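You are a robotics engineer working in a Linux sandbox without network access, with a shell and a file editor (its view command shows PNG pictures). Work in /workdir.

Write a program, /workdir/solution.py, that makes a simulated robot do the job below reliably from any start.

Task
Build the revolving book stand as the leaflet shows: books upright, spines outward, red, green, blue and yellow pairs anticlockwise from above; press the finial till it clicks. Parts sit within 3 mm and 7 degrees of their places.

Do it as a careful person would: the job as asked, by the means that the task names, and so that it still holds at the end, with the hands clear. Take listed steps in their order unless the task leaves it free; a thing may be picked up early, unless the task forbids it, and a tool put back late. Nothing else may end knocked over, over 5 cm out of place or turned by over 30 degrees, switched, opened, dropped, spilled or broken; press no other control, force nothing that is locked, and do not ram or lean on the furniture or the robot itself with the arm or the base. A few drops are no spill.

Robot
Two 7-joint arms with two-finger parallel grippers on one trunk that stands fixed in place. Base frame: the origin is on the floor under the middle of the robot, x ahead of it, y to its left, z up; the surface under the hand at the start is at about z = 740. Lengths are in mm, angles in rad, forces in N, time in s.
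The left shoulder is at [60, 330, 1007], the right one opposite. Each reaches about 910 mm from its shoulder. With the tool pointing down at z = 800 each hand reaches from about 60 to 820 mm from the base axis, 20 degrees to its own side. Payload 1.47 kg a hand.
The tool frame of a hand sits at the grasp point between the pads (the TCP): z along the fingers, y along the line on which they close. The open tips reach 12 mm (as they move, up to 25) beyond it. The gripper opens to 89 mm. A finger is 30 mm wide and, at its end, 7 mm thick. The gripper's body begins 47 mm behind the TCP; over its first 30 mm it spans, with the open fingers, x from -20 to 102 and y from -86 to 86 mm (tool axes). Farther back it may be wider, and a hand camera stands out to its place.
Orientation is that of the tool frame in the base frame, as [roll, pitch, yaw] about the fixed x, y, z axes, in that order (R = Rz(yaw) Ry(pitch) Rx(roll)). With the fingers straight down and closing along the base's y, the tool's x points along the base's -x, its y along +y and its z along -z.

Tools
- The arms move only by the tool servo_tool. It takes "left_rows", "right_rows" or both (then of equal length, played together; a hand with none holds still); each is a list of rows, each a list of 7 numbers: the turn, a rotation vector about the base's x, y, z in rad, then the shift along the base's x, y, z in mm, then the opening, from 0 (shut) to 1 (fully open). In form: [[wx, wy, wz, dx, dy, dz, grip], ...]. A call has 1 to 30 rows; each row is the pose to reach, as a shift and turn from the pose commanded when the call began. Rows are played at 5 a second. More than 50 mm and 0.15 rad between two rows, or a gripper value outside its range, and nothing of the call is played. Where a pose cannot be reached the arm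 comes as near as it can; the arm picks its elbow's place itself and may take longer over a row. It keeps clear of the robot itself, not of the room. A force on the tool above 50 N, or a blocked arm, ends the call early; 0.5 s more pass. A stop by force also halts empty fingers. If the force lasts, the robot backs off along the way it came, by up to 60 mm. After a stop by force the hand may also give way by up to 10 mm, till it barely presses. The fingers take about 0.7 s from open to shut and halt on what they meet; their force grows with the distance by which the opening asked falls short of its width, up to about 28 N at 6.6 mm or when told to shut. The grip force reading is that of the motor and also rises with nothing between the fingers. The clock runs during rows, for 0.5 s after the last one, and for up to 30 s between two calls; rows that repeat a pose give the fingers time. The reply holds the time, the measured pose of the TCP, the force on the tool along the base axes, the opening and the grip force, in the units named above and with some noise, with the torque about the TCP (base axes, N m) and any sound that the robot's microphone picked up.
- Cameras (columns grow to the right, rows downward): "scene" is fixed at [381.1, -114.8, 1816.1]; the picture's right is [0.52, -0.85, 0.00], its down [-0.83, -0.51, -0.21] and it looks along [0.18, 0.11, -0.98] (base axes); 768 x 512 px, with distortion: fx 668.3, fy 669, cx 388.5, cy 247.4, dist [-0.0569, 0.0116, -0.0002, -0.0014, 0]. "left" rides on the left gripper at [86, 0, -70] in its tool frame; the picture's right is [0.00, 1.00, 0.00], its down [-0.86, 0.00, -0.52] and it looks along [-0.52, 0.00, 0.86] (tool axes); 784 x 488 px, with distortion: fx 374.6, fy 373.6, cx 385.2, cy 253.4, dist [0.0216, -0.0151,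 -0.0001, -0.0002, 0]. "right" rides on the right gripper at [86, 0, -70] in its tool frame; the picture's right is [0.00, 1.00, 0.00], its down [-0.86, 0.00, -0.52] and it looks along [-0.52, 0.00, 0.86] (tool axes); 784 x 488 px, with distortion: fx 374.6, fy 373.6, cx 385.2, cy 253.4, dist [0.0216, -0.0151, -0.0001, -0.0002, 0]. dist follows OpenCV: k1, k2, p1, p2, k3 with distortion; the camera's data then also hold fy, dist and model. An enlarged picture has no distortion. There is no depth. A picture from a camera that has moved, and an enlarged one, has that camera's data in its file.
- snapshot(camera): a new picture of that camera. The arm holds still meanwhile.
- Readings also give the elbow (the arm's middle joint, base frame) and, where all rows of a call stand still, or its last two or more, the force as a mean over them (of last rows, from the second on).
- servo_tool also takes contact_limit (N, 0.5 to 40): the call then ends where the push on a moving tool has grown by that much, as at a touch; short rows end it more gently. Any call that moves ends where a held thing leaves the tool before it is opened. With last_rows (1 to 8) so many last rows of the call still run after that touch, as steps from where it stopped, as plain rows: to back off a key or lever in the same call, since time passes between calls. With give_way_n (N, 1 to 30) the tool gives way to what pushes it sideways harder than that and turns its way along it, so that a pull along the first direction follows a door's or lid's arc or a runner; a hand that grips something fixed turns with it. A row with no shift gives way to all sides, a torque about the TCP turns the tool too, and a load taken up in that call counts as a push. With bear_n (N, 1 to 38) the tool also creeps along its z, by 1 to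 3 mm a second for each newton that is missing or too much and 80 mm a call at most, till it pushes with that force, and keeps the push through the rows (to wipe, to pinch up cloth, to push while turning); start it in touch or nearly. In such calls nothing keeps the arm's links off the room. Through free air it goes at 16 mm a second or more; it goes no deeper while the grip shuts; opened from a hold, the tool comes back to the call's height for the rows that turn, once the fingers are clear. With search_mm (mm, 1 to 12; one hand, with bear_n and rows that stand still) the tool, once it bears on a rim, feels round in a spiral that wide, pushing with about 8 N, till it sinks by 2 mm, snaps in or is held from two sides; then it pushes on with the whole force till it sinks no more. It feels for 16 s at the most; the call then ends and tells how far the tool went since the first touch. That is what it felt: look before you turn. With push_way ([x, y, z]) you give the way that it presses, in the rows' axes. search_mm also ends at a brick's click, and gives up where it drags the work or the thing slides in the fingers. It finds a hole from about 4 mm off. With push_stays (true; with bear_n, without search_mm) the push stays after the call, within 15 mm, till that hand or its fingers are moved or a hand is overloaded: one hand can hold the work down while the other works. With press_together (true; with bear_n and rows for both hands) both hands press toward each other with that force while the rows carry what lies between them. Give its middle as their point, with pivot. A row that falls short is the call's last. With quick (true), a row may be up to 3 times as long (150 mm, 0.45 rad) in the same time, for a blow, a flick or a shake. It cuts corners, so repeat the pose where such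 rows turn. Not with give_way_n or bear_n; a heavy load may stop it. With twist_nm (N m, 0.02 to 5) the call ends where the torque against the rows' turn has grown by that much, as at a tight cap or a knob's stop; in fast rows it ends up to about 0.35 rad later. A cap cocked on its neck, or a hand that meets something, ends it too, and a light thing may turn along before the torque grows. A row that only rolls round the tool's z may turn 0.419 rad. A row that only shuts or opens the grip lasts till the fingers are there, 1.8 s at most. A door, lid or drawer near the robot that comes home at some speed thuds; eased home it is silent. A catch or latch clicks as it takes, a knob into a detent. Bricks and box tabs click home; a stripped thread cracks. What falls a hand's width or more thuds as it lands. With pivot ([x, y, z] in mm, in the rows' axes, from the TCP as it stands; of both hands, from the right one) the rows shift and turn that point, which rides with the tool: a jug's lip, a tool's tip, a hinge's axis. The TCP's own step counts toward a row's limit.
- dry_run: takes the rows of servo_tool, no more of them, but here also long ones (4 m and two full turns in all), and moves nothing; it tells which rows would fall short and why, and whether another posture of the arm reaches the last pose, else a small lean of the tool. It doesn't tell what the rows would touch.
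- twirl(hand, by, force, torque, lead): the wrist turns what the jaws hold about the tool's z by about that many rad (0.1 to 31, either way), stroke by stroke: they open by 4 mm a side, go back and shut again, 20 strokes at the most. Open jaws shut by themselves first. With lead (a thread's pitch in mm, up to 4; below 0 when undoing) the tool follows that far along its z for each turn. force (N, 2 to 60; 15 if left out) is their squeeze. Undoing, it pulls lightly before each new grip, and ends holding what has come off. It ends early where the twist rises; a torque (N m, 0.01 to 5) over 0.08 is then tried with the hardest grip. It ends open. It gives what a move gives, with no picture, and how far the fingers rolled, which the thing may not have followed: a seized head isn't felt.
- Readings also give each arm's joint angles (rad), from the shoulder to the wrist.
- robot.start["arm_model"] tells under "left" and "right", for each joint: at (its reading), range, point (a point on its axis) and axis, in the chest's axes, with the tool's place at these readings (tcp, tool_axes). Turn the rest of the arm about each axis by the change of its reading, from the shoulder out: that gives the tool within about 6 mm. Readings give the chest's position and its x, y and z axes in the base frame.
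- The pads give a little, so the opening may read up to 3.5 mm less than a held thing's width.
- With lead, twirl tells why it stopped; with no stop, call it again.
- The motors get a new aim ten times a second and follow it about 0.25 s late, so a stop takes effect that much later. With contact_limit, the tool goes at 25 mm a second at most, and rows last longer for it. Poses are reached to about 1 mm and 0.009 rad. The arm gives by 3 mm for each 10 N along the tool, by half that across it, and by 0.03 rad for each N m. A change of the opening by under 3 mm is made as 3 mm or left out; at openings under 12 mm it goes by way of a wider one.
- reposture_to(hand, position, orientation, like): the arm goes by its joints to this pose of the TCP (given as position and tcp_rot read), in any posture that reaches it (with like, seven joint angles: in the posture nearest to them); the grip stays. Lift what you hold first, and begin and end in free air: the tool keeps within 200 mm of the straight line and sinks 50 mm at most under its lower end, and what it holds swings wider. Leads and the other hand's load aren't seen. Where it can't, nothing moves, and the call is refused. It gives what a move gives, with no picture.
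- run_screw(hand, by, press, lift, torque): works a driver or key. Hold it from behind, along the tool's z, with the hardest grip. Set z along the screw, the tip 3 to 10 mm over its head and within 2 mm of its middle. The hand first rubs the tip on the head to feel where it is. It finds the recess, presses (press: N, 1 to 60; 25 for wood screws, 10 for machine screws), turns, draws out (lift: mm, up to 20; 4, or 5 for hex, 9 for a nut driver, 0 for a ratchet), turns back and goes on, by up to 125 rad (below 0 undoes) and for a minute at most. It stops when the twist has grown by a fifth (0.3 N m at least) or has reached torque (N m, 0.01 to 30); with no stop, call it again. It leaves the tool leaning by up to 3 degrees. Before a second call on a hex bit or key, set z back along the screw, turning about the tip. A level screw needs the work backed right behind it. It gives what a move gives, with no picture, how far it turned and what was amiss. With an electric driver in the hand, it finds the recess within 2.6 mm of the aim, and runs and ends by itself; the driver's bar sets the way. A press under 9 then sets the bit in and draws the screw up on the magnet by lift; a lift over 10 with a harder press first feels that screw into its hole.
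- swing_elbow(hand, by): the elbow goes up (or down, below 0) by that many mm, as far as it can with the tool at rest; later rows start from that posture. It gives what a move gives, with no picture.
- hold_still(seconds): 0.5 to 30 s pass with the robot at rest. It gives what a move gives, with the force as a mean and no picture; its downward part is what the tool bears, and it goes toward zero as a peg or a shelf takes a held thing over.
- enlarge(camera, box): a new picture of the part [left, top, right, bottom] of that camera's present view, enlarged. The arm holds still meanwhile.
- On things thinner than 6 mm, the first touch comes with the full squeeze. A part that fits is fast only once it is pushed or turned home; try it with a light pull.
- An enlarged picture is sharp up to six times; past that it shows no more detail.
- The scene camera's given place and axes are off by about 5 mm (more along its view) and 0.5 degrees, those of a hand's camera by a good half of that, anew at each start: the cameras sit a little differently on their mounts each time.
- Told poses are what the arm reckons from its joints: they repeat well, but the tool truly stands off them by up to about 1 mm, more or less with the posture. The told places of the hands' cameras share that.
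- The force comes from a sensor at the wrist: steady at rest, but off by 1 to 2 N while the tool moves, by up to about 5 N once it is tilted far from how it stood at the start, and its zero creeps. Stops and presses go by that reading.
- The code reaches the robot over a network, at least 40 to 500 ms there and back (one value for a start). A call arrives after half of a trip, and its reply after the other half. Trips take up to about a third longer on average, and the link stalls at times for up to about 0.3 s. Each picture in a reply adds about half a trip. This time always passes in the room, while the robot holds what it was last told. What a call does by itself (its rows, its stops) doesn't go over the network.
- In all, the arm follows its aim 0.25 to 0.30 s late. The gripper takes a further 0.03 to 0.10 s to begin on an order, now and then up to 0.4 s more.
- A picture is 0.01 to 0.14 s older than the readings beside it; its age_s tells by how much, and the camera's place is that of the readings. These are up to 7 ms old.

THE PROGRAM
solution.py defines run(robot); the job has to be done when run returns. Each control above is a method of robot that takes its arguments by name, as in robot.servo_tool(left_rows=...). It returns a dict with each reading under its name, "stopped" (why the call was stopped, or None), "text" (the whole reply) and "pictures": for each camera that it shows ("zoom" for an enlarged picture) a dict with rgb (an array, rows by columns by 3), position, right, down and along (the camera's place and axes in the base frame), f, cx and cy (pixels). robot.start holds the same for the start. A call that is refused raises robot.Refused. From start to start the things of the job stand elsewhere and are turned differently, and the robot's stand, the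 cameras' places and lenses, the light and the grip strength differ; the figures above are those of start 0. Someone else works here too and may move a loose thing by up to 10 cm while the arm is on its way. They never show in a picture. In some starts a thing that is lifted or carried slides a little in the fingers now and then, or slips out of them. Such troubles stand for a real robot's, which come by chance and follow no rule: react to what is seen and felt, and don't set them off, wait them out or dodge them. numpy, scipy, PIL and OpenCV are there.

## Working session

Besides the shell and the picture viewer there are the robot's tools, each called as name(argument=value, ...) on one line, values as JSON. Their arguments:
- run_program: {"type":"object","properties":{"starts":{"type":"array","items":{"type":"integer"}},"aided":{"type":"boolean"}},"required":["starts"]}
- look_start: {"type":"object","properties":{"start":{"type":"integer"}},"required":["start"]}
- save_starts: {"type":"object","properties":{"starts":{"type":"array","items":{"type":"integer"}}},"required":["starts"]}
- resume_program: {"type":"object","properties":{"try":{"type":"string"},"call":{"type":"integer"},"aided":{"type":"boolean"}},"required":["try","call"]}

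Start 0 reads:
clock: 0.0
left_position: [435.1, 309.4, 1056.1]
left_tcp_rot: [-3.142, 0.0, -3.142]
left_ft_force: [0.0, 0.0, 0.0]
left_moment: [0.0, 0.0, 0.0]
left_opening: 88.8
left_grasp_force: 0.1
left_joint angles: [1.175, -0.607, -0.846, 2.114, -0.443, 1.471, -2.669]
left_elbow: [43.2, 472.8, 1266.9]
right_position: [446.6, -121.2, 1038.6]
right_tcp_rot: [3.142, 0.0, 3.141]
right_ft_force: [0.0, 0.0, 0.0]
right_moment: [0.0, 0.0, 0.0]
right_opening: 88.8
right_grasp_force: 0.1
right_joint angles: [0.745, -0.14, -0.234, 1.983, -0.033, 1.293, -2.618]
right_elbow: [75.8, -332.1, 1304.1]
chest position: [0.2, 0.1, 1006.8]
chest axes: [[1.0, 0.0, 0.0], [0.0, 1.0, 0.0], [0.0, 0.0, 1.0]]
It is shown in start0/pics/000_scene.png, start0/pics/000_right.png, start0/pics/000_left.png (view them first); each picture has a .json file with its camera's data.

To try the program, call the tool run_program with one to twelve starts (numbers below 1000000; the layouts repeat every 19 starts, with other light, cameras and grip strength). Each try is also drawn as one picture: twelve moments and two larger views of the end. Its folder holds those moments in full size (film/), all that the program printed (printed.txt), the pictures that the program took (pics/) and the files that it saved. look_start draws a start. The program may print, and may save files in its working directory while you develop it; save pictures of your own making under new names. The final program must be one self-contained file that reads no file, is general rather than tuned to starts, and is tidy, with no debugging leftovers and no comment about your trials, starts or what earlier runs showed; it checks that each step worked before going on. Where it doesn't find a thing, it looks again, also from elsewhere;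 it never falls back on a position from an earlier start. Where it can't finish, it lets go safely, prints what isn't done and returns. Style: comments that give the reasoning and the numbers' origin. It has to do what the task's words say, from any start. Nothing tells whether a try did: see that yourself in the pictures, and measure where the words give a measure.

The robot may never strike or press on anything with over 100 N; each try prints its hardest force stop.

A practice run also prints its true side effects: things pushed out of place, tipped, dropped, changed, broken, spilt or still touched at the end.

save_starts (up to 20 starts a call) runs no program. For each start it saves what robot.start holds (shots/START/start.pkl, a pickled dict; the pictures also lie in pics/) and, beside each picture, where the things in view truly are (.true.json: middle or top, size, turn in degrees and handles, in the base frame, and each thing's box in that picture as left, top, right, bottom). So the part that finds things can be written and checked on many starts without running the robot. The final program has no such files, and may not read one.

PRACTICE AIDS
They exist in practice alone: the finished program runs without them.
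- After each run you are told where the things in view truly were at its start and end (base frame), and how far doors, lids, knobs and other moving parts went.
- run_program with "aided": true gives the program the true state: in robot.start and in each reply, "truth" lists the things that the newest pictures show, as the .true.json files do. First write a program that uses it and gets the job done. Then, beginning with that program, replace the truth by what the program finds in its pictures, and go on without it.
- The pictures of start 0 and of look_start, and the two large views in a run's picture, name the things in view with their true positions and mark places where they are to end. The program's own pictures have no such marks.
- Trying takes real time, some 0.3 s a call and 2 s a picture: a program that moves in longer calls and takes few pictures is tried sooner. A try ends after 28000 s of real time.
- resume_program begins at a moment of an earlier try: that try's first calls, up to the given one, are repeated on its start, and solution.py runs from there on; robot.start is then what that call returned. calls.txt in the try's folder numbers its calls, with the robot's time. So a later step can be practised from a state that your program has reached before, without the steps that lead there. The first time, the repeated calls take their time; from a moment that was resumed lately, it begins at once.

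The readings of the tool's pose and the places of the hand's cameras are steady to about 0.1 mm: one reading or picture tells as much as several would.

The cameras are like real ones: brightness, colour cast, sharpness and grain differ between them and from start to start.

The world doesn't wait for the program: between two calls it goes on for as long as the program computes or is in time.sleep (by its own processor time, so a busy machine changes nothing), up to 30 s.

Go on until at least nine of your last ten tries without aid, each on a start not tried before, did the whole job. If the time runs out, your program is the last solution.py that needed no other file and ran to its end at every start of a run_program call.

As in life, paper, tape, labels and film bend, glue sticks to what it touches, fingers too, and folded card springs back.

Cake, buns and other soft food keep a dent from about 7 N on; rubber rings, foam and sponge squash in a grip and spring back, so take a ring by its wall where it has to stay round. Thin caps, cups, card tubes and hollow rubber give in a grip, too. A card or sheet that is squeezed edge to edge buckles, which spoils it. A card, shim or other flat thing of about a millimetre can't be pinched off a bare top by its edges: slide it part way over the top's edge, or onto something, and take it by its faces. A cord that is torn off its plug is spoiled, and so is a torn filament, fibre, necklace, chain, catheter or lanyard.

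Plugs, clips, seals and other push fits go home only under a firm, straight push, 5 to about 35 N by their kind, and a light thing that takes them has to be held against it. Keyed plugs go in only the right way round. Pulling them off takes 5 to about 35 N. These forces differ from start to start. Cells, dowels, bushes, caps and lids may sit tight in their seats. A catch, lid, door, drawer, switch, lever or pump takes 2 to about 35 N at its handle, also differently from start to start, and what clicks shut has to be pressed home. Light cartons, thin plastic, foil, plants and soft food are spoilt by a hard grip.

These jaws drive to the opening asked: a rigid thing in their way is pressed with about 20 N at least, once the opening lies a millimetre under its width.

```bash
cd /workdir; ls -laR . | head -50; cat start0/pics/*.json; nproc; python3 -V
```

```text
.:
total 16
drwxr-xr-x  4 agent agent 4096 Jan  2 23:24 .
drwxr-xr-x 22 root  root  4096 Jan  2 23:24 ..
drwxr-xr-x  2 agent agent 4096 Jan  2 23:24 pics
drwxr-xr-x  3 agent agent 4096 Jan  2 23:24 start0

./pics:
total 8
drwxr-xr-x 2 agent agent 4096 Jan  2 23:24 .
drwxr-xr-x 4 agent agent 4096 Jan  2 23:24 ..

./start0:
total 12
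drwxr-xr-x 3 agent agent 4096 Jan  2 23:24 .
drwxr-xr-x 4 agent agent 4096 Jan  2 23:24 ..
drwxr-xr-x 2 agent agent 4096 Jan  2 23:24 pics

./start0/pics:
total 1556
drwxr-xr-x 2 agent agent   4096 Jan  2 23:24 .
drwxr-xr-x 3 agent agent   4096 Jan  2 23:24 ..
-rw-r--r-- 1 agent agent    275 Jan  1  1970 000_left.json
-rw-r--r-- 1 agent agent 472886 Jan  1  1970 000_left.png
-rw-r--r-- 1 agent agent    274 Jan  1  1970 000_right.json
-rw-r--r-- 1 agent agent 562903 Jan  1  1970 000_right.png
-rw-r--r-- 1 agent agent    274 Jan  1  1970 000_scene.json
-rw-r--r-- 1 agent agent 532198 Jan  1  1970 000_scene.png
{"position": [348.3, 309.5, 1125.2], "right": [0.0003, 1.0, -0.0001], "down": [0.8563, -0.0002, 0.5165], "along": [0.5165, -0.0002, -0.8563], "f": 374.6, "cx": 385.2, "cy": 253.4, "fy": 373.6, "dist": [0.0216, -0.0151, -0.0001, -0.0002, 0], "model": "radial", "age_s": 0.025}{"position": [360.6, -121.0, 1107.9], "right": [-0.0001, 1.0, -0.0007], "down": [0.856, 0.0005, 0.5169], "along": [0.5169, -0.0004, -0.856], "f": 374.6, "cx": 385.2, "cy": 253.4, "fy": 373.6, "dist": [0.0216, -0.0151, -0.0001, -0.0002, 0], "model": "radial", "age_s": 0.032}{"position": [381.1, -114.8, 1816.1], "right": [0.5213, -0.8534, 0.0], "down": [-0.8349, -0.51, -0.2072], "along": [0.1768, 0.108, -0.9783], "f": 668.3, "cx": 388.5, "cy": 247.4, "fy": 669.0, "dist": [-0.0569, 0.0116, -0.0002, -0.0014, 0], "model": "radial", "age_s": 0.069}2
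Python 3.13.15
```

View /workdir/start0/pics/000_scene.png

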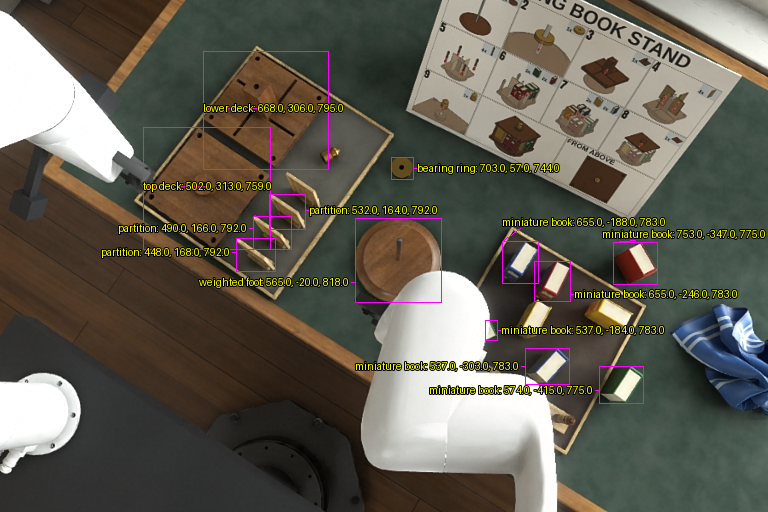

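View /workdir/start0/pics/000_right.png

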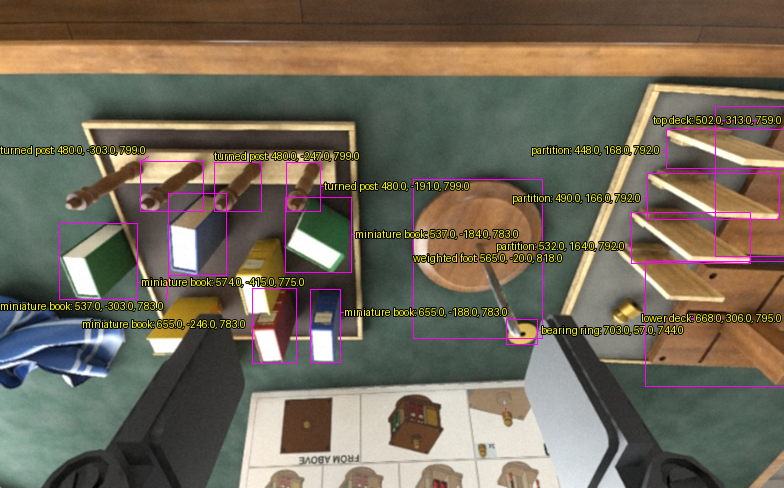

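View /workdir/start0/pics/000_left.png

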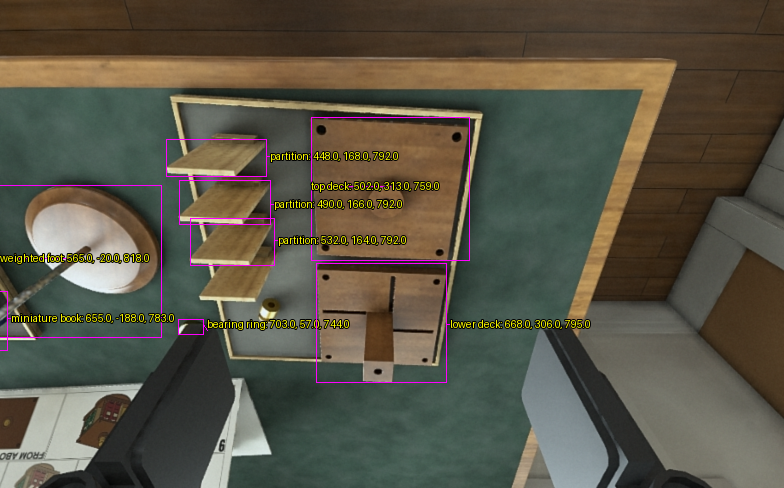

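save_starts(starts=[0,1,2,3,4,5,6,7,8,9,10,11,12,13,14,15,16,17,18])

```text
shots/0: start.pkl, pics/000_scene.true.json, pics/000_right.true.json, pics/000_left.true.json
shots/1: start.pkl, pics/000_scene.true.json, pics/000_right.true.json, pics/000_left.true.json
shots/2: start.pkl, pics/000_scene.true.json, pics/000_right.true.json, pics/000_left.true.json
shots/3: start.pkl, pics/000_scene.true.json, pics/000_right.true.json, pics/000_left.true.json
shots/4: start.pkl, pics/000_scene.true.json, pics/000_right.true.json, pics/000_left.true.json
shots/5: start.pkl, pics/000_scene.true.json, pics/000_right.true.json, pics/000_left.true.json
shots/6: start.pkl, pics/000_scene.true.json, pics/000_right.true.json, pics/000_left.true.json
shots/7: start.pkl, pics/000_scene.true.json, pics/000_right.true.json, pics/000_left.true.json
shots/8: start.pkl, pics/000_scene.true.json, pics/000_right.true.json, pics/000_left.true.json
shots/9: start.pkl, pics/000_scene.true.json, pics/000_right.true.json, pics/000_left.true.json
shots/10: start.pkl, pics/000_scene.true.json, pics/000_right.true.json, pics/000_left.true.json
shots/11: start.pkl, pics/000_scene.true.json, pics/000_right.true.json, pics/000_left.true.json
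shots/12: start.pkl, pics/000_scene.true.json, pics/000_right.true.json, pics/000_left.true.json
shots/13: start.pkl, pics/000_scene.true.json, pics/000_right.true.json, pics/000_left.true.json
shots/14: start.pkl, pics/000_scene.true.json, pics/000_right.true.json, pics/000_left.true.json
shots/15: start.pkl, pics/000_scene.true.json, pics/000_right.true.json, pics/000_left.true.json
shots/16: start.pkl, pics/000_scene.true.json, pics/000_right.true.json, pics/000_left.true.json
shots/17: start.pkl, pics/000_scene.true.json, pics/000_right.true.json, pics/000_left.true.json
shots/18: start.pkl, pics/000_scene.true.json, pics/000_right.true.json, pics/000_left.true.json
```

```bash
cd /workdir; ls shots/0 shots/0/pics; cat shots/0/pics/000_scene.true.json; echo; python3 -c "
import pickle
d=pickle.load(open('shots/0/start.pkl','rb'))
for k,v in d.items():
    if k=='pictures':
        for c,p in v.items(): print(c,{a:(b if a!='rgb' else b.shape) for a,b in p.items()})
    else: print(k,':',v)
"
```

```text
shots/0:
pics
start.pkl

shots/0/pics:
000_left.json
000_left.png
000_left.true.json
000_right.json
000_right.png
000_right.true.json
000_scene.json
000_scene.png
000_scene.true.json
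{"time_s": 0.0, "things": [{"name": "weighted foot", "centre": [565.0, -20.0, 818.0], "size": [140.0, 140.0, 156.0], "yaw": 164.0, "tilt": 0, "foot_top_z": [740.0, 896.0], "box": [355, 218, 441, 302]}, {"name": "bearing ring", "centre": [703.0, 57.0, 744.0], "size": [36.0, 34.0, 8.0], "yaw": -129.0, "tilt": 0, "foot_top_z": [740.0, 748.0], "box": [391, 157, 413, 179]}, {"name": "lower deck", "centre": [668.0, 306.0, 795.0], "size": [150.0, 150.0, 95.0], "yaw": -93.0, "tilt": 0, "foot_top_z": [748.0, 843.0], "box": [203, 51, 328, 169]}, {"name": "top deck", "centre": [502.0, 313.0, 759.0], "size": [150.0, 150.0, 22.0], "yaw": -93.0, "tilt": 0, "foot_top_z": [748.0, 770.0], "box": [143, 127, 270, 249]}, {"name": "partition", "centre": [448.0, 168.0, 792.0], "size": [52.0, 5.0, 89.0], "yaw": -93.0, "tilt": 0, "foot_top_z": [748.0, 837.0], "box": [236, 238, 275, 271]}, {"name": "turned post", "centre": [480.0, -191.0, 799.0], "size": [13.0, 13.0, 98.0], "yaw": -90.0, "tilt": 0, "foot_top_z": [750.0, 848.0]}, {"name": "miniature book", "centre": [655.0, -246.0, 783.0], "size": [24.0, 50.0, 70.0], "yaw": -87.0, "tilt": 0, "foot_top_z": [748.0, 818.0], "box": [534, 261, 570, 301]}, {"name": "miniature book", "centre": [753.0, -347.0, 775.0], "size": [24.0, 50.0, 70.0], "yaw": -32.0, "tilt": 0, "foot_top_z": [740.0, 810.0], "box": [613, 242, 657, 284]}, {"name": "partition", "centre": [490.0, 166.0, 792.0], "size": [52.0, 5.0, 89.0], "yaw": -93.0, "tilt": 0, "foot_top_z": [748.0, 837.0], "box": [253, 216, 291, 249]}, {"name": "turned post", "centre": [480.0, -247.0, 799.0], "size": [13.0, 13.0, 98.0], "yaw": -90.0, "tilt": 0, "foot_top_z": [750.0, 848.0]}, {"name": "miniature book", "centre": [537.0, -184.0, 783.0], "size": [24.0, 50.0, 70.0], "yaw": 145.0, "tilt": 0, "foot_top_z":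 [748.0, 818.0], "box": [485, 320, 497, 340]}, {"name": "miniature book", "centre": [574.0, -415.0, 775.0], "size": [24.0, 50.0, 70.0], "yaw": 85.0, "tilt": 0, "foot_top_z": [740.0, 810.0], "box": [599, 366, 643, 403]}, {"name": "partition", "centre": [532.0, 164.0, 792.0], "size": [52.0, 5.0, 89.0], "yaw": -93.0, "tilt": 0, "foot_top_z": [748.0, 837.0], "box": [269, 194, 305, 229]}, {"name": "turned post", "centre": [480.0, -303.0, 799.0], "size": [13.0, 13.0, 98.0], "yaw": -90.0, "tilt": 0, "foot_top_z": [750.0, 848.0]}, {"name": "miniature book", "centre": [537.0, -303.0, 783.0], "size": [24.0, 50.0, 70.0], "yaw": 77.0, "tilt": 0, "foot_top_z": [748.0, 818.0], "box": [525, 348, 569, 384]}, {"name": "miniature book", "centre": [655.0, -188.0, 783.0], "size": [24.0, 50.0, 70.0], "yaw": -92.0, "tilt": 0, "foot_top_z": [748.0, 818.0], "box": [502, 241, 538, 283]}]}
stopped : None
text : clock: 0.0
left_position: [435.1, 309.4, 1056.1]
left_tcp_rot: [-3.142, 0.0, -3.142]
left_ft_force: [0.0, 0.0, 0.0]
left_moment: [0.0, 0.0, 0.0]
left_opening: 88.8
left_grasp_force: 0.1
left_joint angles: [1.175, -0.607, -0.846, 2.114, -0.443, 1.471, -2.669]
left_elbow: [43.2, 472.8, 1266.9]
right_position: [446.6, -121.2, 1038.6]
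right_tcp_rot: [3.142, 0.0, 3.141]
right_ft_force: [0.0, 0.0, 0.0]
right_moment: [0.0, 0.0, 0.0]
right_opening: 88.8
right_grasp_force: 0.1
right_joint angles: [0.745, -0.14, -0.234, 1.983, -0.033, 1.293, -2.618]
right_elbow: [75.8, -332.1, 1304.1]
chest position: [0.2, 0.1, 1006.8]
chest axes: [[1.0, 0.0, 0.0], [0.0, 1.0, 0.0], [0.0, 0.0, 1.0]]
clock : 0.0
left_position : [435.1, 309.4, 1056.1]
left_tcp_rot : [-3.142, 0.0, -3.142]
left_ft_force : [0.0, 0.0, 0.0]
left_moment : [0.0, 0.0, 0.0]
left_opening : 88.8
left_grasp_force : 0.1
left_joint angles : [1.175, -0.607, -0.846, 2.114, -0.443, 1.471, -2.669]
left_elbow : [43.2, 472.8, 1266.9]
right_position : [446.6, -121.2, 1038.6]
right_tcp_rot : [3.142, 0.0, 3.141]
right_ft_force : [0.0, 0.0, 0.0]
right_moment : [0.0, 0.0, 0.0]
right_opening : 88.8
right_grasp_force : 0.1
right_joint angles : [0.745, -0.14, -0.234, 1.983, -0.033, 1.293, -2.618]
right_elbow : [75.8, -332.1, 1304.1]
chest position : [0.2, 0.1, 1006.8]
chest axes : [[1.0, 0.0, 0.0], [0.0, 1.0, 0.0], [0.0, 0.0, 1.0]]
scene {'position': array([ 381.1, -114.8, 1816.1]), 'right': array([ 0.5213, -0.8534,  0.    ]), 'down': array([-0.8349, -0.51  , -0.2072]), 'along': array([ 0.1768,  0.108 , -0.9783]), 'f': 668.3, 'cx': 388.5, 'cy': 247.4, 'fy': 669.0, 'dist': array([-0.0569,  0.0116, -0.0002, -0.0014,  0.    ]), 'model': 'radial', 'age_s': 0.069, 'rgb': (512, 768, 3)}
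right {'position': array([ 360.6, -121. , 1107.9]), 'right': array([-1.e-04,  1.e+00, -7.e-04]), 'down': array([8.560e-01, 5.000e-04, 5.169e-01]), 'along': array([ 5.169e-01, -4.000e-04, -8.560e-01]), 'f': 374.6, 'cx': 385.2, 'cy': 253.4, 'fy': 373.6, 'dist': array([ 0.0216, -0.0151, -0.0001, -0.0002,  0.    ]), 'model': 'radial', 'age_s': 0.032, 'rgb': (488, 784, 3)}
left {'position': array([ 348.3,  309.5, 1125.2]), 'right': array([ 3.e-04,  1.e+00, -1.e-04]), 'down': array([ 8.563e-01, -2.000e-04,  5.165e-01]), 'along': array([ 5.165e-01, -2.000e-04, -8.563e-01]), 'f': 374.6, 'cx': 385.2, 'cy': 253.4, 'fy': 373.6, 'dist': array([ 0.0216, -0.0151, -0.0001, -0.0002,  0.    ]), 'model': 'radial', 'age_s': 0.025, 'rgb': (488, 784, 3)}
arm_model : {'left': {'at': [1.17391, -0.60737, -0.84614, 2.11324, -0.44419, 1.47079, -2.66826], 'range': [[-3.05433, 3.05433], [-2.02458, 2.05949], [-3.05433, 3.05433], [-0.05236, 3.15905], [-3.05433, 3.05433], [-1.65806, 3.10669], [-3.05433, 3.05433]], 'point': [[60.0, 330.0, 0.0], [60.0, 330.0, 0.0], [-4.6, 484.2, 240.6], [42.7, 473.0, 260.5], [367.3, 344.1, 295.9], [367.3, 344.1, 295.9], [435.0, 309.4, 198.9]], 'axis': [[0.0, 0.0, -1.0], [0.9222, 0.3866, 0.0], [0.2206, -0.5263, -0.8212], [0.3737, 0.8233, -0.4273], [-0.8855, 0.4538, 0.0998], [0.4561, 0.8899, 0.0003], [-0.0001, -0.0003, 1.0]], 'slides': [False, False, False, False, False, False, False], 'tcp': [435.0, 309.5, 49.1], 'tool_axes': [[-1.0, 0.0003, -0.0001], [0.0003, 1.0, 0.0003], [0.0001, 0.0003, -1.0]]}, 'right': {'at': [0.7456, -0.13928, -0.23405, 1.98269, -0.03368, 1.29416, -2.61869], 'range': [[-3.05433, 3.05433], [-2.02458, 2.05949], [-3.05433, 3.05433], [-0.05236, 3.15905], [-3.05433, 3.05433], [-1.65806, 3.10669], [-3.05433, 3.05433]], 'point': [[60.0, -330.0, 0.0], [60.0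, -330.0, 0.0], [30.1, -357.6, 290.2], [75.5, -332.2, 297.3], [380.6, -159.4, 278.3], [380.6, -159.4, 278.3], [446.5, -121.4, 181.4]], 'axis': [[0.0, 0.0, 1.0], [-0.6785, 0.7346, 0.0], [-0.102, -0.0942, 0.9903], [-0.4912, 0.8704, 0.0322], [0.8335, 0.4805, -0.2728], [-0.4995, 0.8663, -0.0002], [0.0005, 0.0, -1.0]], 'slides': [False, False, False, False, False, False, False], 'tcp': [446.6, -121.4, 31.6], 'tool_axes': [[-1.0, -0.0001, -0.0005], [-0.0001, 1.0, 0.0], [0.0005, 0.0, -1.0]]}}
```

View /workdir/shots/0/pics/000_scene.png

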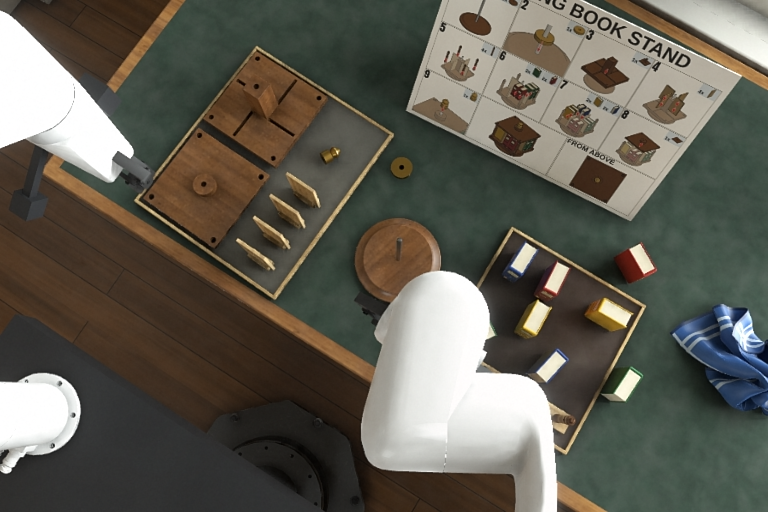

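```bash
cd /workdir; mkdir -p dev; cat > dev/mont.py <<'E'
import sys
from PIL import Image, ImageDraw
def mont(files,out,cols,scale=1.0,labels=None):
    ims=[Image.open(f).convert('RGB') if isinstance(f,str) else Image.fromarray(f) for f in files]
    ims=[i.resize((int(i.width*scale),int(i.height*scale)),Image.LANCZOS) for i in ims]
    w=max(i.width for i in ims);h=max(i.height for i in ims)
    rows=(len(ims)+cols-1)//cols
    M=Image.new('RGB',(w*cols,h*rows))
    for k,i in enumerate(ims):
        M.paste(i,((k%cols)*w,(k//cols)*h))
        ImageDraw.Draw(M).text(((k%cols)*w+3,(k//cols)*h+3),labels[k] if labels else (files[k][-40:] if isinstance(files[k],str) else str(k)),fill=(255,255,0))
    M.save(out)
if __name__=='__main__':
    mont(sys.argv[4:],sys.argv[1],int(sys.argv[2]),float(sys.argv[3]))
E
python3 dev/mont.py dev/m1.png 2 1 shots/{1,2,3,4,5,6}/pics/000_scene.png
python3 dev/mont.py dev/m2.png 2 1 shots/{7,8,9,10,11,12}/pics/000_scene.png
python3 dev/mont.py dev/m3.png 2 1 shots/{13,14,15,16,17,18}/pics/000_scene.png
cat > solution.py <<'E'
def run(robot):
    for box in ([400,0,750,230],[410,0,590,120],[560,20,740,140],[400,60,580,180],[540,100,720,220],[190,40,350,175],[130,120,290,250],[220,160,350,280],[300,130,420,190],[340,205,460,300],[490,225,670,345],[500,330,660,460]):
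        robot.enlarge(camera="scene",box=box)
    for box in ([300,250,460,390],[300,105,480,265],[160,120,300,330],[240,285,300,330],[0,170,180,330]):
        robot.enlarge(camera="left",box=box)
    for box in ([50,120,360,260],[140,180,370,380],[400,170,560,360],[240,380,560,488]):
        robot.enlarge(camera="right",box=box)
    print(robot.start.get("truth"))
E
```

```text
(no output)
```

View /workdir/dev/m1.png

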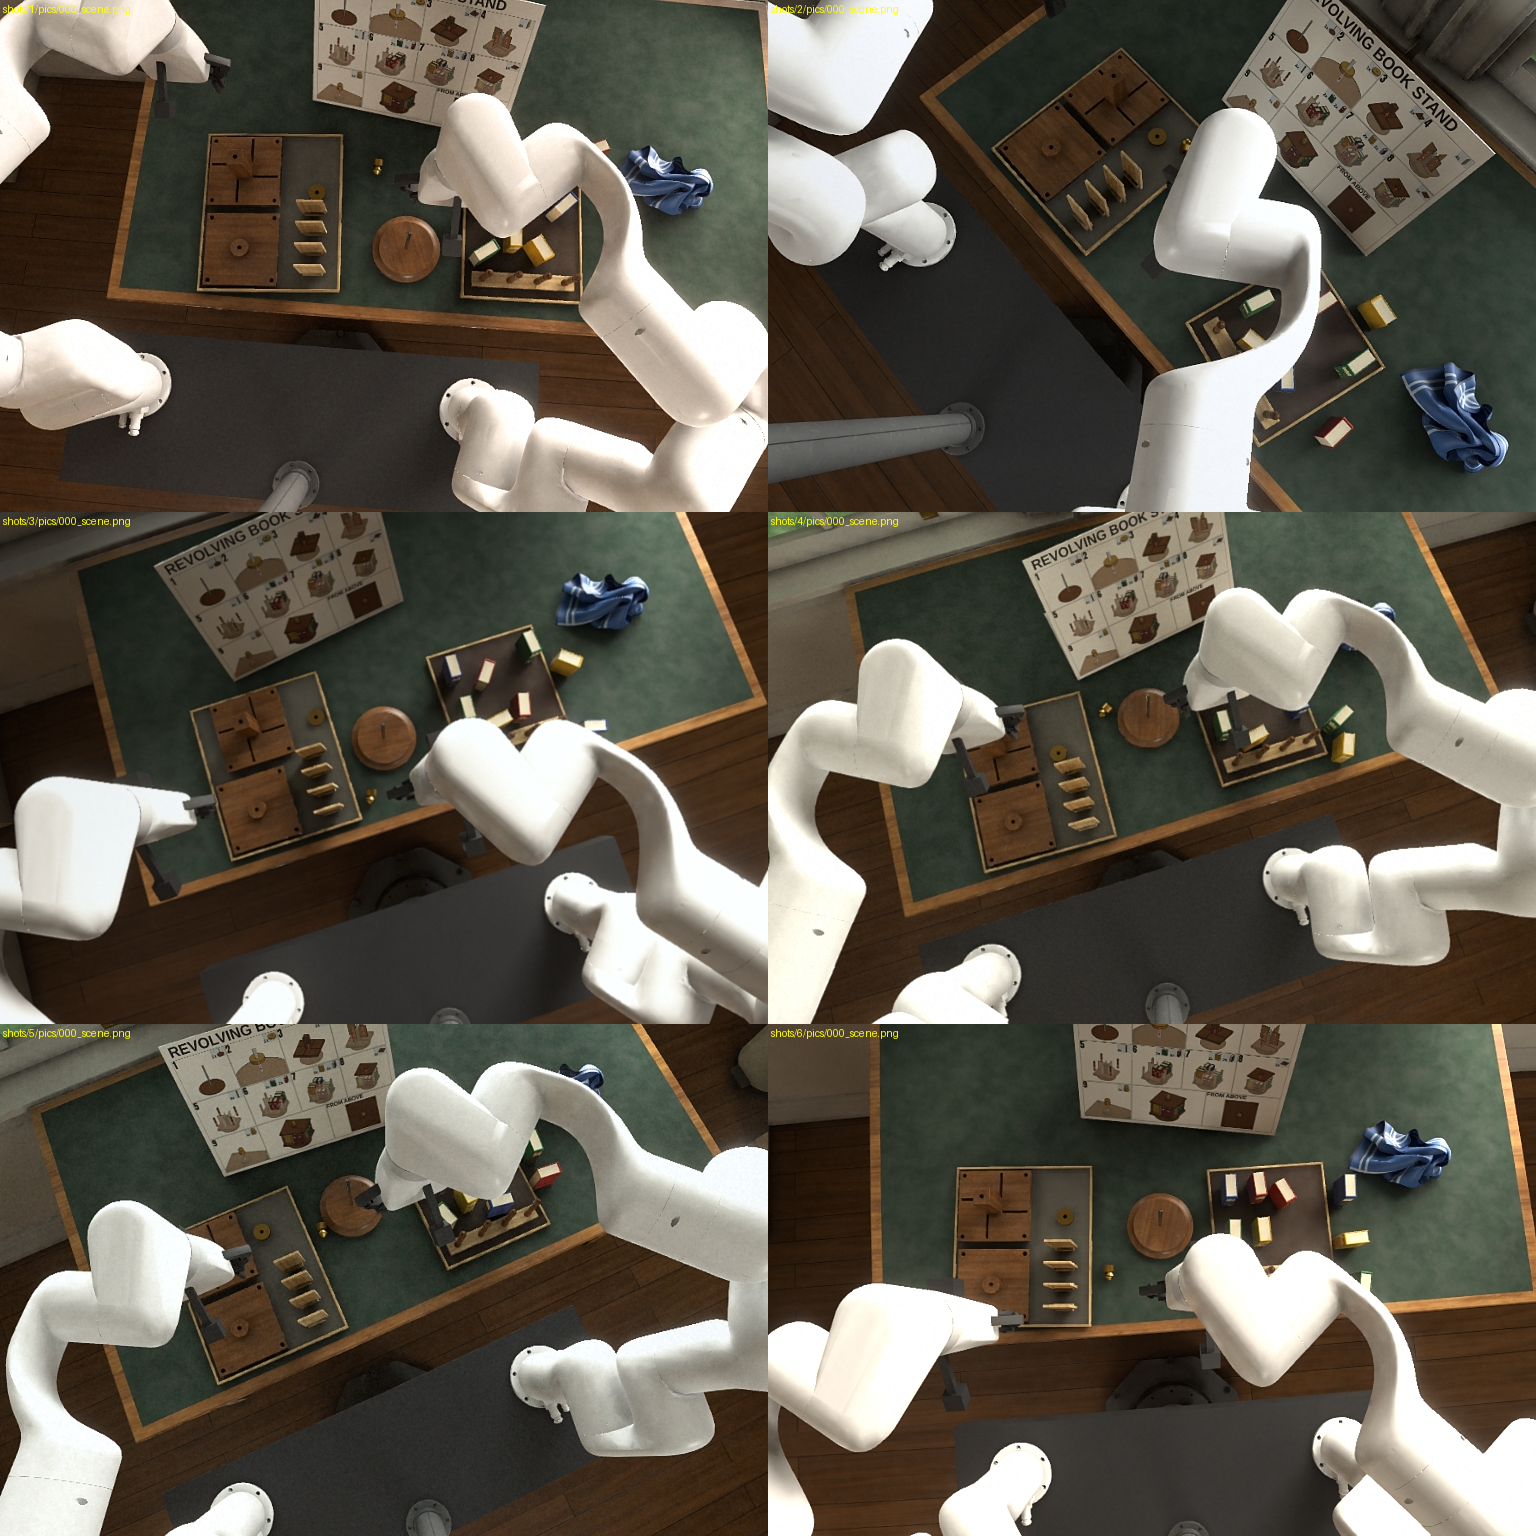

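run_program(starts=[0], aided=true)

```text
start 0: the program ran to its end; ended at 8 s after 21 calls; force stops 0; side effects: none; picture: runs/002_start0/film.png
truly, at the start (base frame, mm): weighted foot middle [565.0, -20.0, 818.0], turned 164.0 degrees; bearing ring middle [703.0, 57.0, 744.0], turned -129.0 degrees; lower deck middle [668.0, 306.0, 795.0], turned -93.0 degrees; top deck middle [502.0, 313.0, 759.0], turned -93.0 degrees; partition middle [448.0, 168.0, 792.0], turned -93.0 degrees; turned post middle [480.0, -191.0, 799.0], turned -90.0 degrees; miniature book middle [655.0, -246.0, 783.0], turned -87.0 degrees; miniature book middle [753.0, -347.0, 775.0], turned -32.0 degrees; partition middle [490.0, 166.0, 792.0], turned -93.0 degrees; turned post middle [480.0, -247.0, 799.0], turned -90.0 degrees; miniature book middle [537.0, -184.0, 783.0], turned 145.0 degrees; miniature book middle [574.0, -415.0, 775.0], turned 85.0 degrees; partition middle [532.0, 164.0, 792.0], turned -93.0 degrees; turned post middle [480.0, -303.0, 799.0], turned -90.0 degrees; miniature book middle [537.0, -303.0, 783.0], turned 77.0 degrees; miniature book middle [655.0, -188.0, 783.0], turned -92.0 degrees
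truly, at the end (base frame, mm): weighted foot middle [565.0, -20.0, 818.0], turned 164.0 degrees; bearing ring middle [703.0, 57.0, 744.0], turned -129.0 degrees; lower deck middle [668.0, 306.0, 795.0], turned -93.0 degrees; top deck middle [502.0, 313.0, 759.0], turned -93.0 degrees; partition middle [448.0, 168.0, 792.0], turned -93.0 degrees; turned post middle [480.0, -191.0, 799.0], turned -90.0 degrees; miniature book middle [655.0, -246.0, 783.0], turned -87.0 degrees; miniature book middle [753.0, -347.0, 775.0], turned -32.0 degrees; partition middle [490.0, 166.0, 792.0], turned -93.0 degrees; turned post middle [480.0, -247.0, 799.0], turned -90.0 degrees; miniature book middle [537.0, -184.0, 783.0], turned 145.0 degrees; miniature book middle [574.0, -415.0, 775.0], turned 85.0 degrees; partition middle [532.0, 164.0, 792.0], turned -93.0 degrees; turned post middle [480.0, -303.0, 799.0], turned -90.0 degrees; miniature book middle [537.0, -303.0, 783.0], turned 77.0 degrees; miniature book middle [655.0, -188.0, 783.0], turned -92.0 degrees
[{'name': 'weighted foot', 'centre': [565.0, -20.0, 818.0], 'size': [140.0, 140.0, 156.0], 'yaw': 164.0, 'tilt': 0, 'foot_top_z': [740.0, 896.0]}, {'name': 'bearing ring', 'centre': [703.0, 57.0, 744.0], 'size': [36.0, 34.0, 8.0], 'yaw': -129.0, 'tilt': 0, 'foot_top_z': [740.0, 748.0]}, {'name': 'lower deck', 'centre': [668.0, 306.0, 795.0], 'size': [150.0, 150.0, 95.0], 'yaw': -93.0, 'tilt': 0, 'foot_top_z': [748.0, 843.0]}, {'name': 'top deck', 'centre': [502.0, 313.0, 759.0], 'size': [150.0, 150.0, 22.0], 'yaw': -93.0, 'tilt': 0, 'foot_top_z': [748.0, 770.0]}, {'name': 'partition', 'centre': [448.0, 168.0, 792.0], 'size': [52.0, 5.0, 89.0], 'yaw': -93.0, 'tilt': 0, 'foot_top_z': [748.0, 837.0]}, {'name': 'turned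 post', 'centre': [480.0, -191.0, 799.0], 'size': [13.0, 13.0, 98.0], 'yaw': -90.0, 'tilt': 0, 'foot_top_z': [750.0, 848.0]}, {'name': 'miniature book', 'centre': [655.0, -246.0, 783.0], 'size': [24.0, 50.0, 70.0], 'yaw': -87.0, 'tilt': 0, 'foot_top_z': [748.0, 818.0]}, {'name': 'miniature book', 'centre': [753.0, -347.0, 775.0], 'size': [24.0, 50.0, 70.0], 'yaw': -32.0, 'tilt': 0, 'foot_top_z': [740.0, 810.0]}, {'name': 'partition', 'centre': [490.0, 166.0, 792.0], 'size': [52.0, 5.0, 89.0], 'yaw': -93.0, 'tilt': 0, 'foot_top_z': [748.0, 837.0]}, {'name': 'turned post', 'centre': [480.0, -247.0, 799.0], 'size': [13.0, 13.0, 98.0], 'yaw': -90.0, 'tilt': 0, 'foot_top_z': [750.0, 848.0]}, {'name': 'miniature book', 'centre': [537.0, -184.0, 783.0], 'size': [24.0, 50.0, 70.0], 'yaw': 145.0, 'tilt': 0, 'foot_top_z': [748.0, 818.0]}, {'name': 'miniature book', 'centre': [574.0, -415.0, 775.0], 'size': [24.0, 50.0, 70.0], 'yaw': 85.0, 'tilt': 0, 'foot_top_z': [740.0, 810.0]}, {'name': 'partition', 'centre': [532.0, 164.0, 792.0], 'size': [52.0, 5.0, 89.0], 'yaw': -93.0, 'tilt': 0, 'foot_top_z': [748.0, 837.0]}, {'name': 'turned post', 'centre': [480.0, -303.0, 799.0], 'size': [13.0, 13.0, 98.0], 'yaw': -90.0, 'tilt': 0, 'foot_top_z': [750.0, 848.0]}, {'name': 'miniature book', 'centre': [537.0, -303.0, 783.0], 'size': [24.0, 50.0, 70.0], 'yaw': 77.0, 'tilt': 0, 'foot_top_z': [748.0, 818.0]}, {'name': 'miniature book', 'centre': [655.0, -188.0, 783.0], 'size': [24.0, 50.0, 70.0], 'yaw': -92.0, 'tilt': 0, 'foot_top_z': [748.0, 818.0]}]
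```

```bash
cd /workdir; ls runs/002_start0 runs/002_start0/pics; cat runs/002_start0/pics/001*.json; python3 -c "
from PIL import Image;import glob
for f in sorted(glob.glob('runs/002_start0/pics/*.png')): print(f,Image.open(f).size)"; cat runs/002_start0/calls.txt | head -5
```

```text
runs/002_start0:
calls.txt
film
film.png
pics
printed.txt
solution.py

runs/002_start0/pics:
000_left.json
000_left.png
000_right.json
000_right.png
000_scene.json
000_scene.png
001_zoom.json
001_zoom.png
002_zoom.json
002_zoom.png
003_zoom.json
003_zoom.png
004_zoom.json
004_zoom.png
005_zoom.json
005_zoom.png
006_zoom.json
006_zoom.png
007_zoom.json
007_zoom.png
008_zoom.json
008_zoom.png
009_zoom.json
009_zoom.png
010_zoom.json
010_zoom.png
011_zoom.json
011_zoom.png
012_zoom.json
012_zoom.png
013_zoom.json
013_zoom.png
014_zoom.json
014_zoom.png
015_zoom.json
015_zoom.png
017_zoom.json
017_zoom.png
018_zoom.json
018_zoom.png
019_zoom.json
019_zoom.png
020_zoom.json
020_zoom.png
021_zoom.json
021_zoom.png
022_zoom.json
022_zoom.png
{"position": [381.1, -114.8, 1816.1], "right": [0.5213, -0.8534, 0.0], "down": [-0.8349, -0.51, -0.2072], "along": [0.1768, 0.108, -0.9783], "f": 1427.4, "cx": -24.7, "cy": 544.9, "age_s": 0.115}runs/002_start0/pics/000_left.png (784, 488)
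runs/002_start0/pics/000_right.png (784, 488)
runs/002_start0/pics/000_scene.png (768, 512)
runs/002_start0/pics/001_zoom.png (768, 512)
runs/002_start0/pics/002_zoom.png (768, 512)
runs/002_start0/pics/003_zoom.png (768, 512)
runs/002_start0/pics/004_zoom.png (768, 512)
runs/002_start0/pics/005_zoom.png (768, 512)
runs/002_start0/pics/006_zoom.png (768, 512)
runs/002_start0/pics/007_zoom.png (768, 512)
runs/002_start0/pics/008_zoom.png (768, 512)
runs/002_start0/pics/009_zoom.png (768, 512)
runs/002_start0/pics/010_zoom.png (768, 512)
runs/002_start0/pics/011_zoom.png (768, 512)
runs/002_start0/pics/012_zoom.png (768, 512)
runs/002_start0/pics/013_zoom.png (784, 488)
runs/002_start0/pics/014_zoom.png (784, 488)
runs/002_start0/pics/015_zoom.png (784, 488)
runs/002_start0/pics/017_zoom.png (784, 488)
runs/002_start0/pics/018_zoom.png (784, 488)
runs/002_start0/pics/019_zoom.png (784, 488)
runs/002_start0/pics/020_zoom.png (784, 488)
runs/002_start0/pics/021_zoom.png (784, 488)
runs/002_start0/pics/022_zoom.png (784, 488)
1 0.2 s enlarge
2 0.6 s enlarge
3 0.9 s enlarge
4 1.2 s enlarge
5 1.6 s enlarge
```

```bash
cd /workdir; R=runs/002_start0/pics; python3 dev/mont.py dev/a.png 2 1 $R/00{2,3,4,5}_zoom.png;  python3 dev/mont.py dev/b.png 2 1 $R/00{6,7,8,9}_zoom.png $R/01{1,2}_zoom.png; python3 dev/mont.py dev/c.png 2 1 $R/01{3,5,7,8,9}_zoom.png $R/020_zoom.png
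```

```text
(no output)
```

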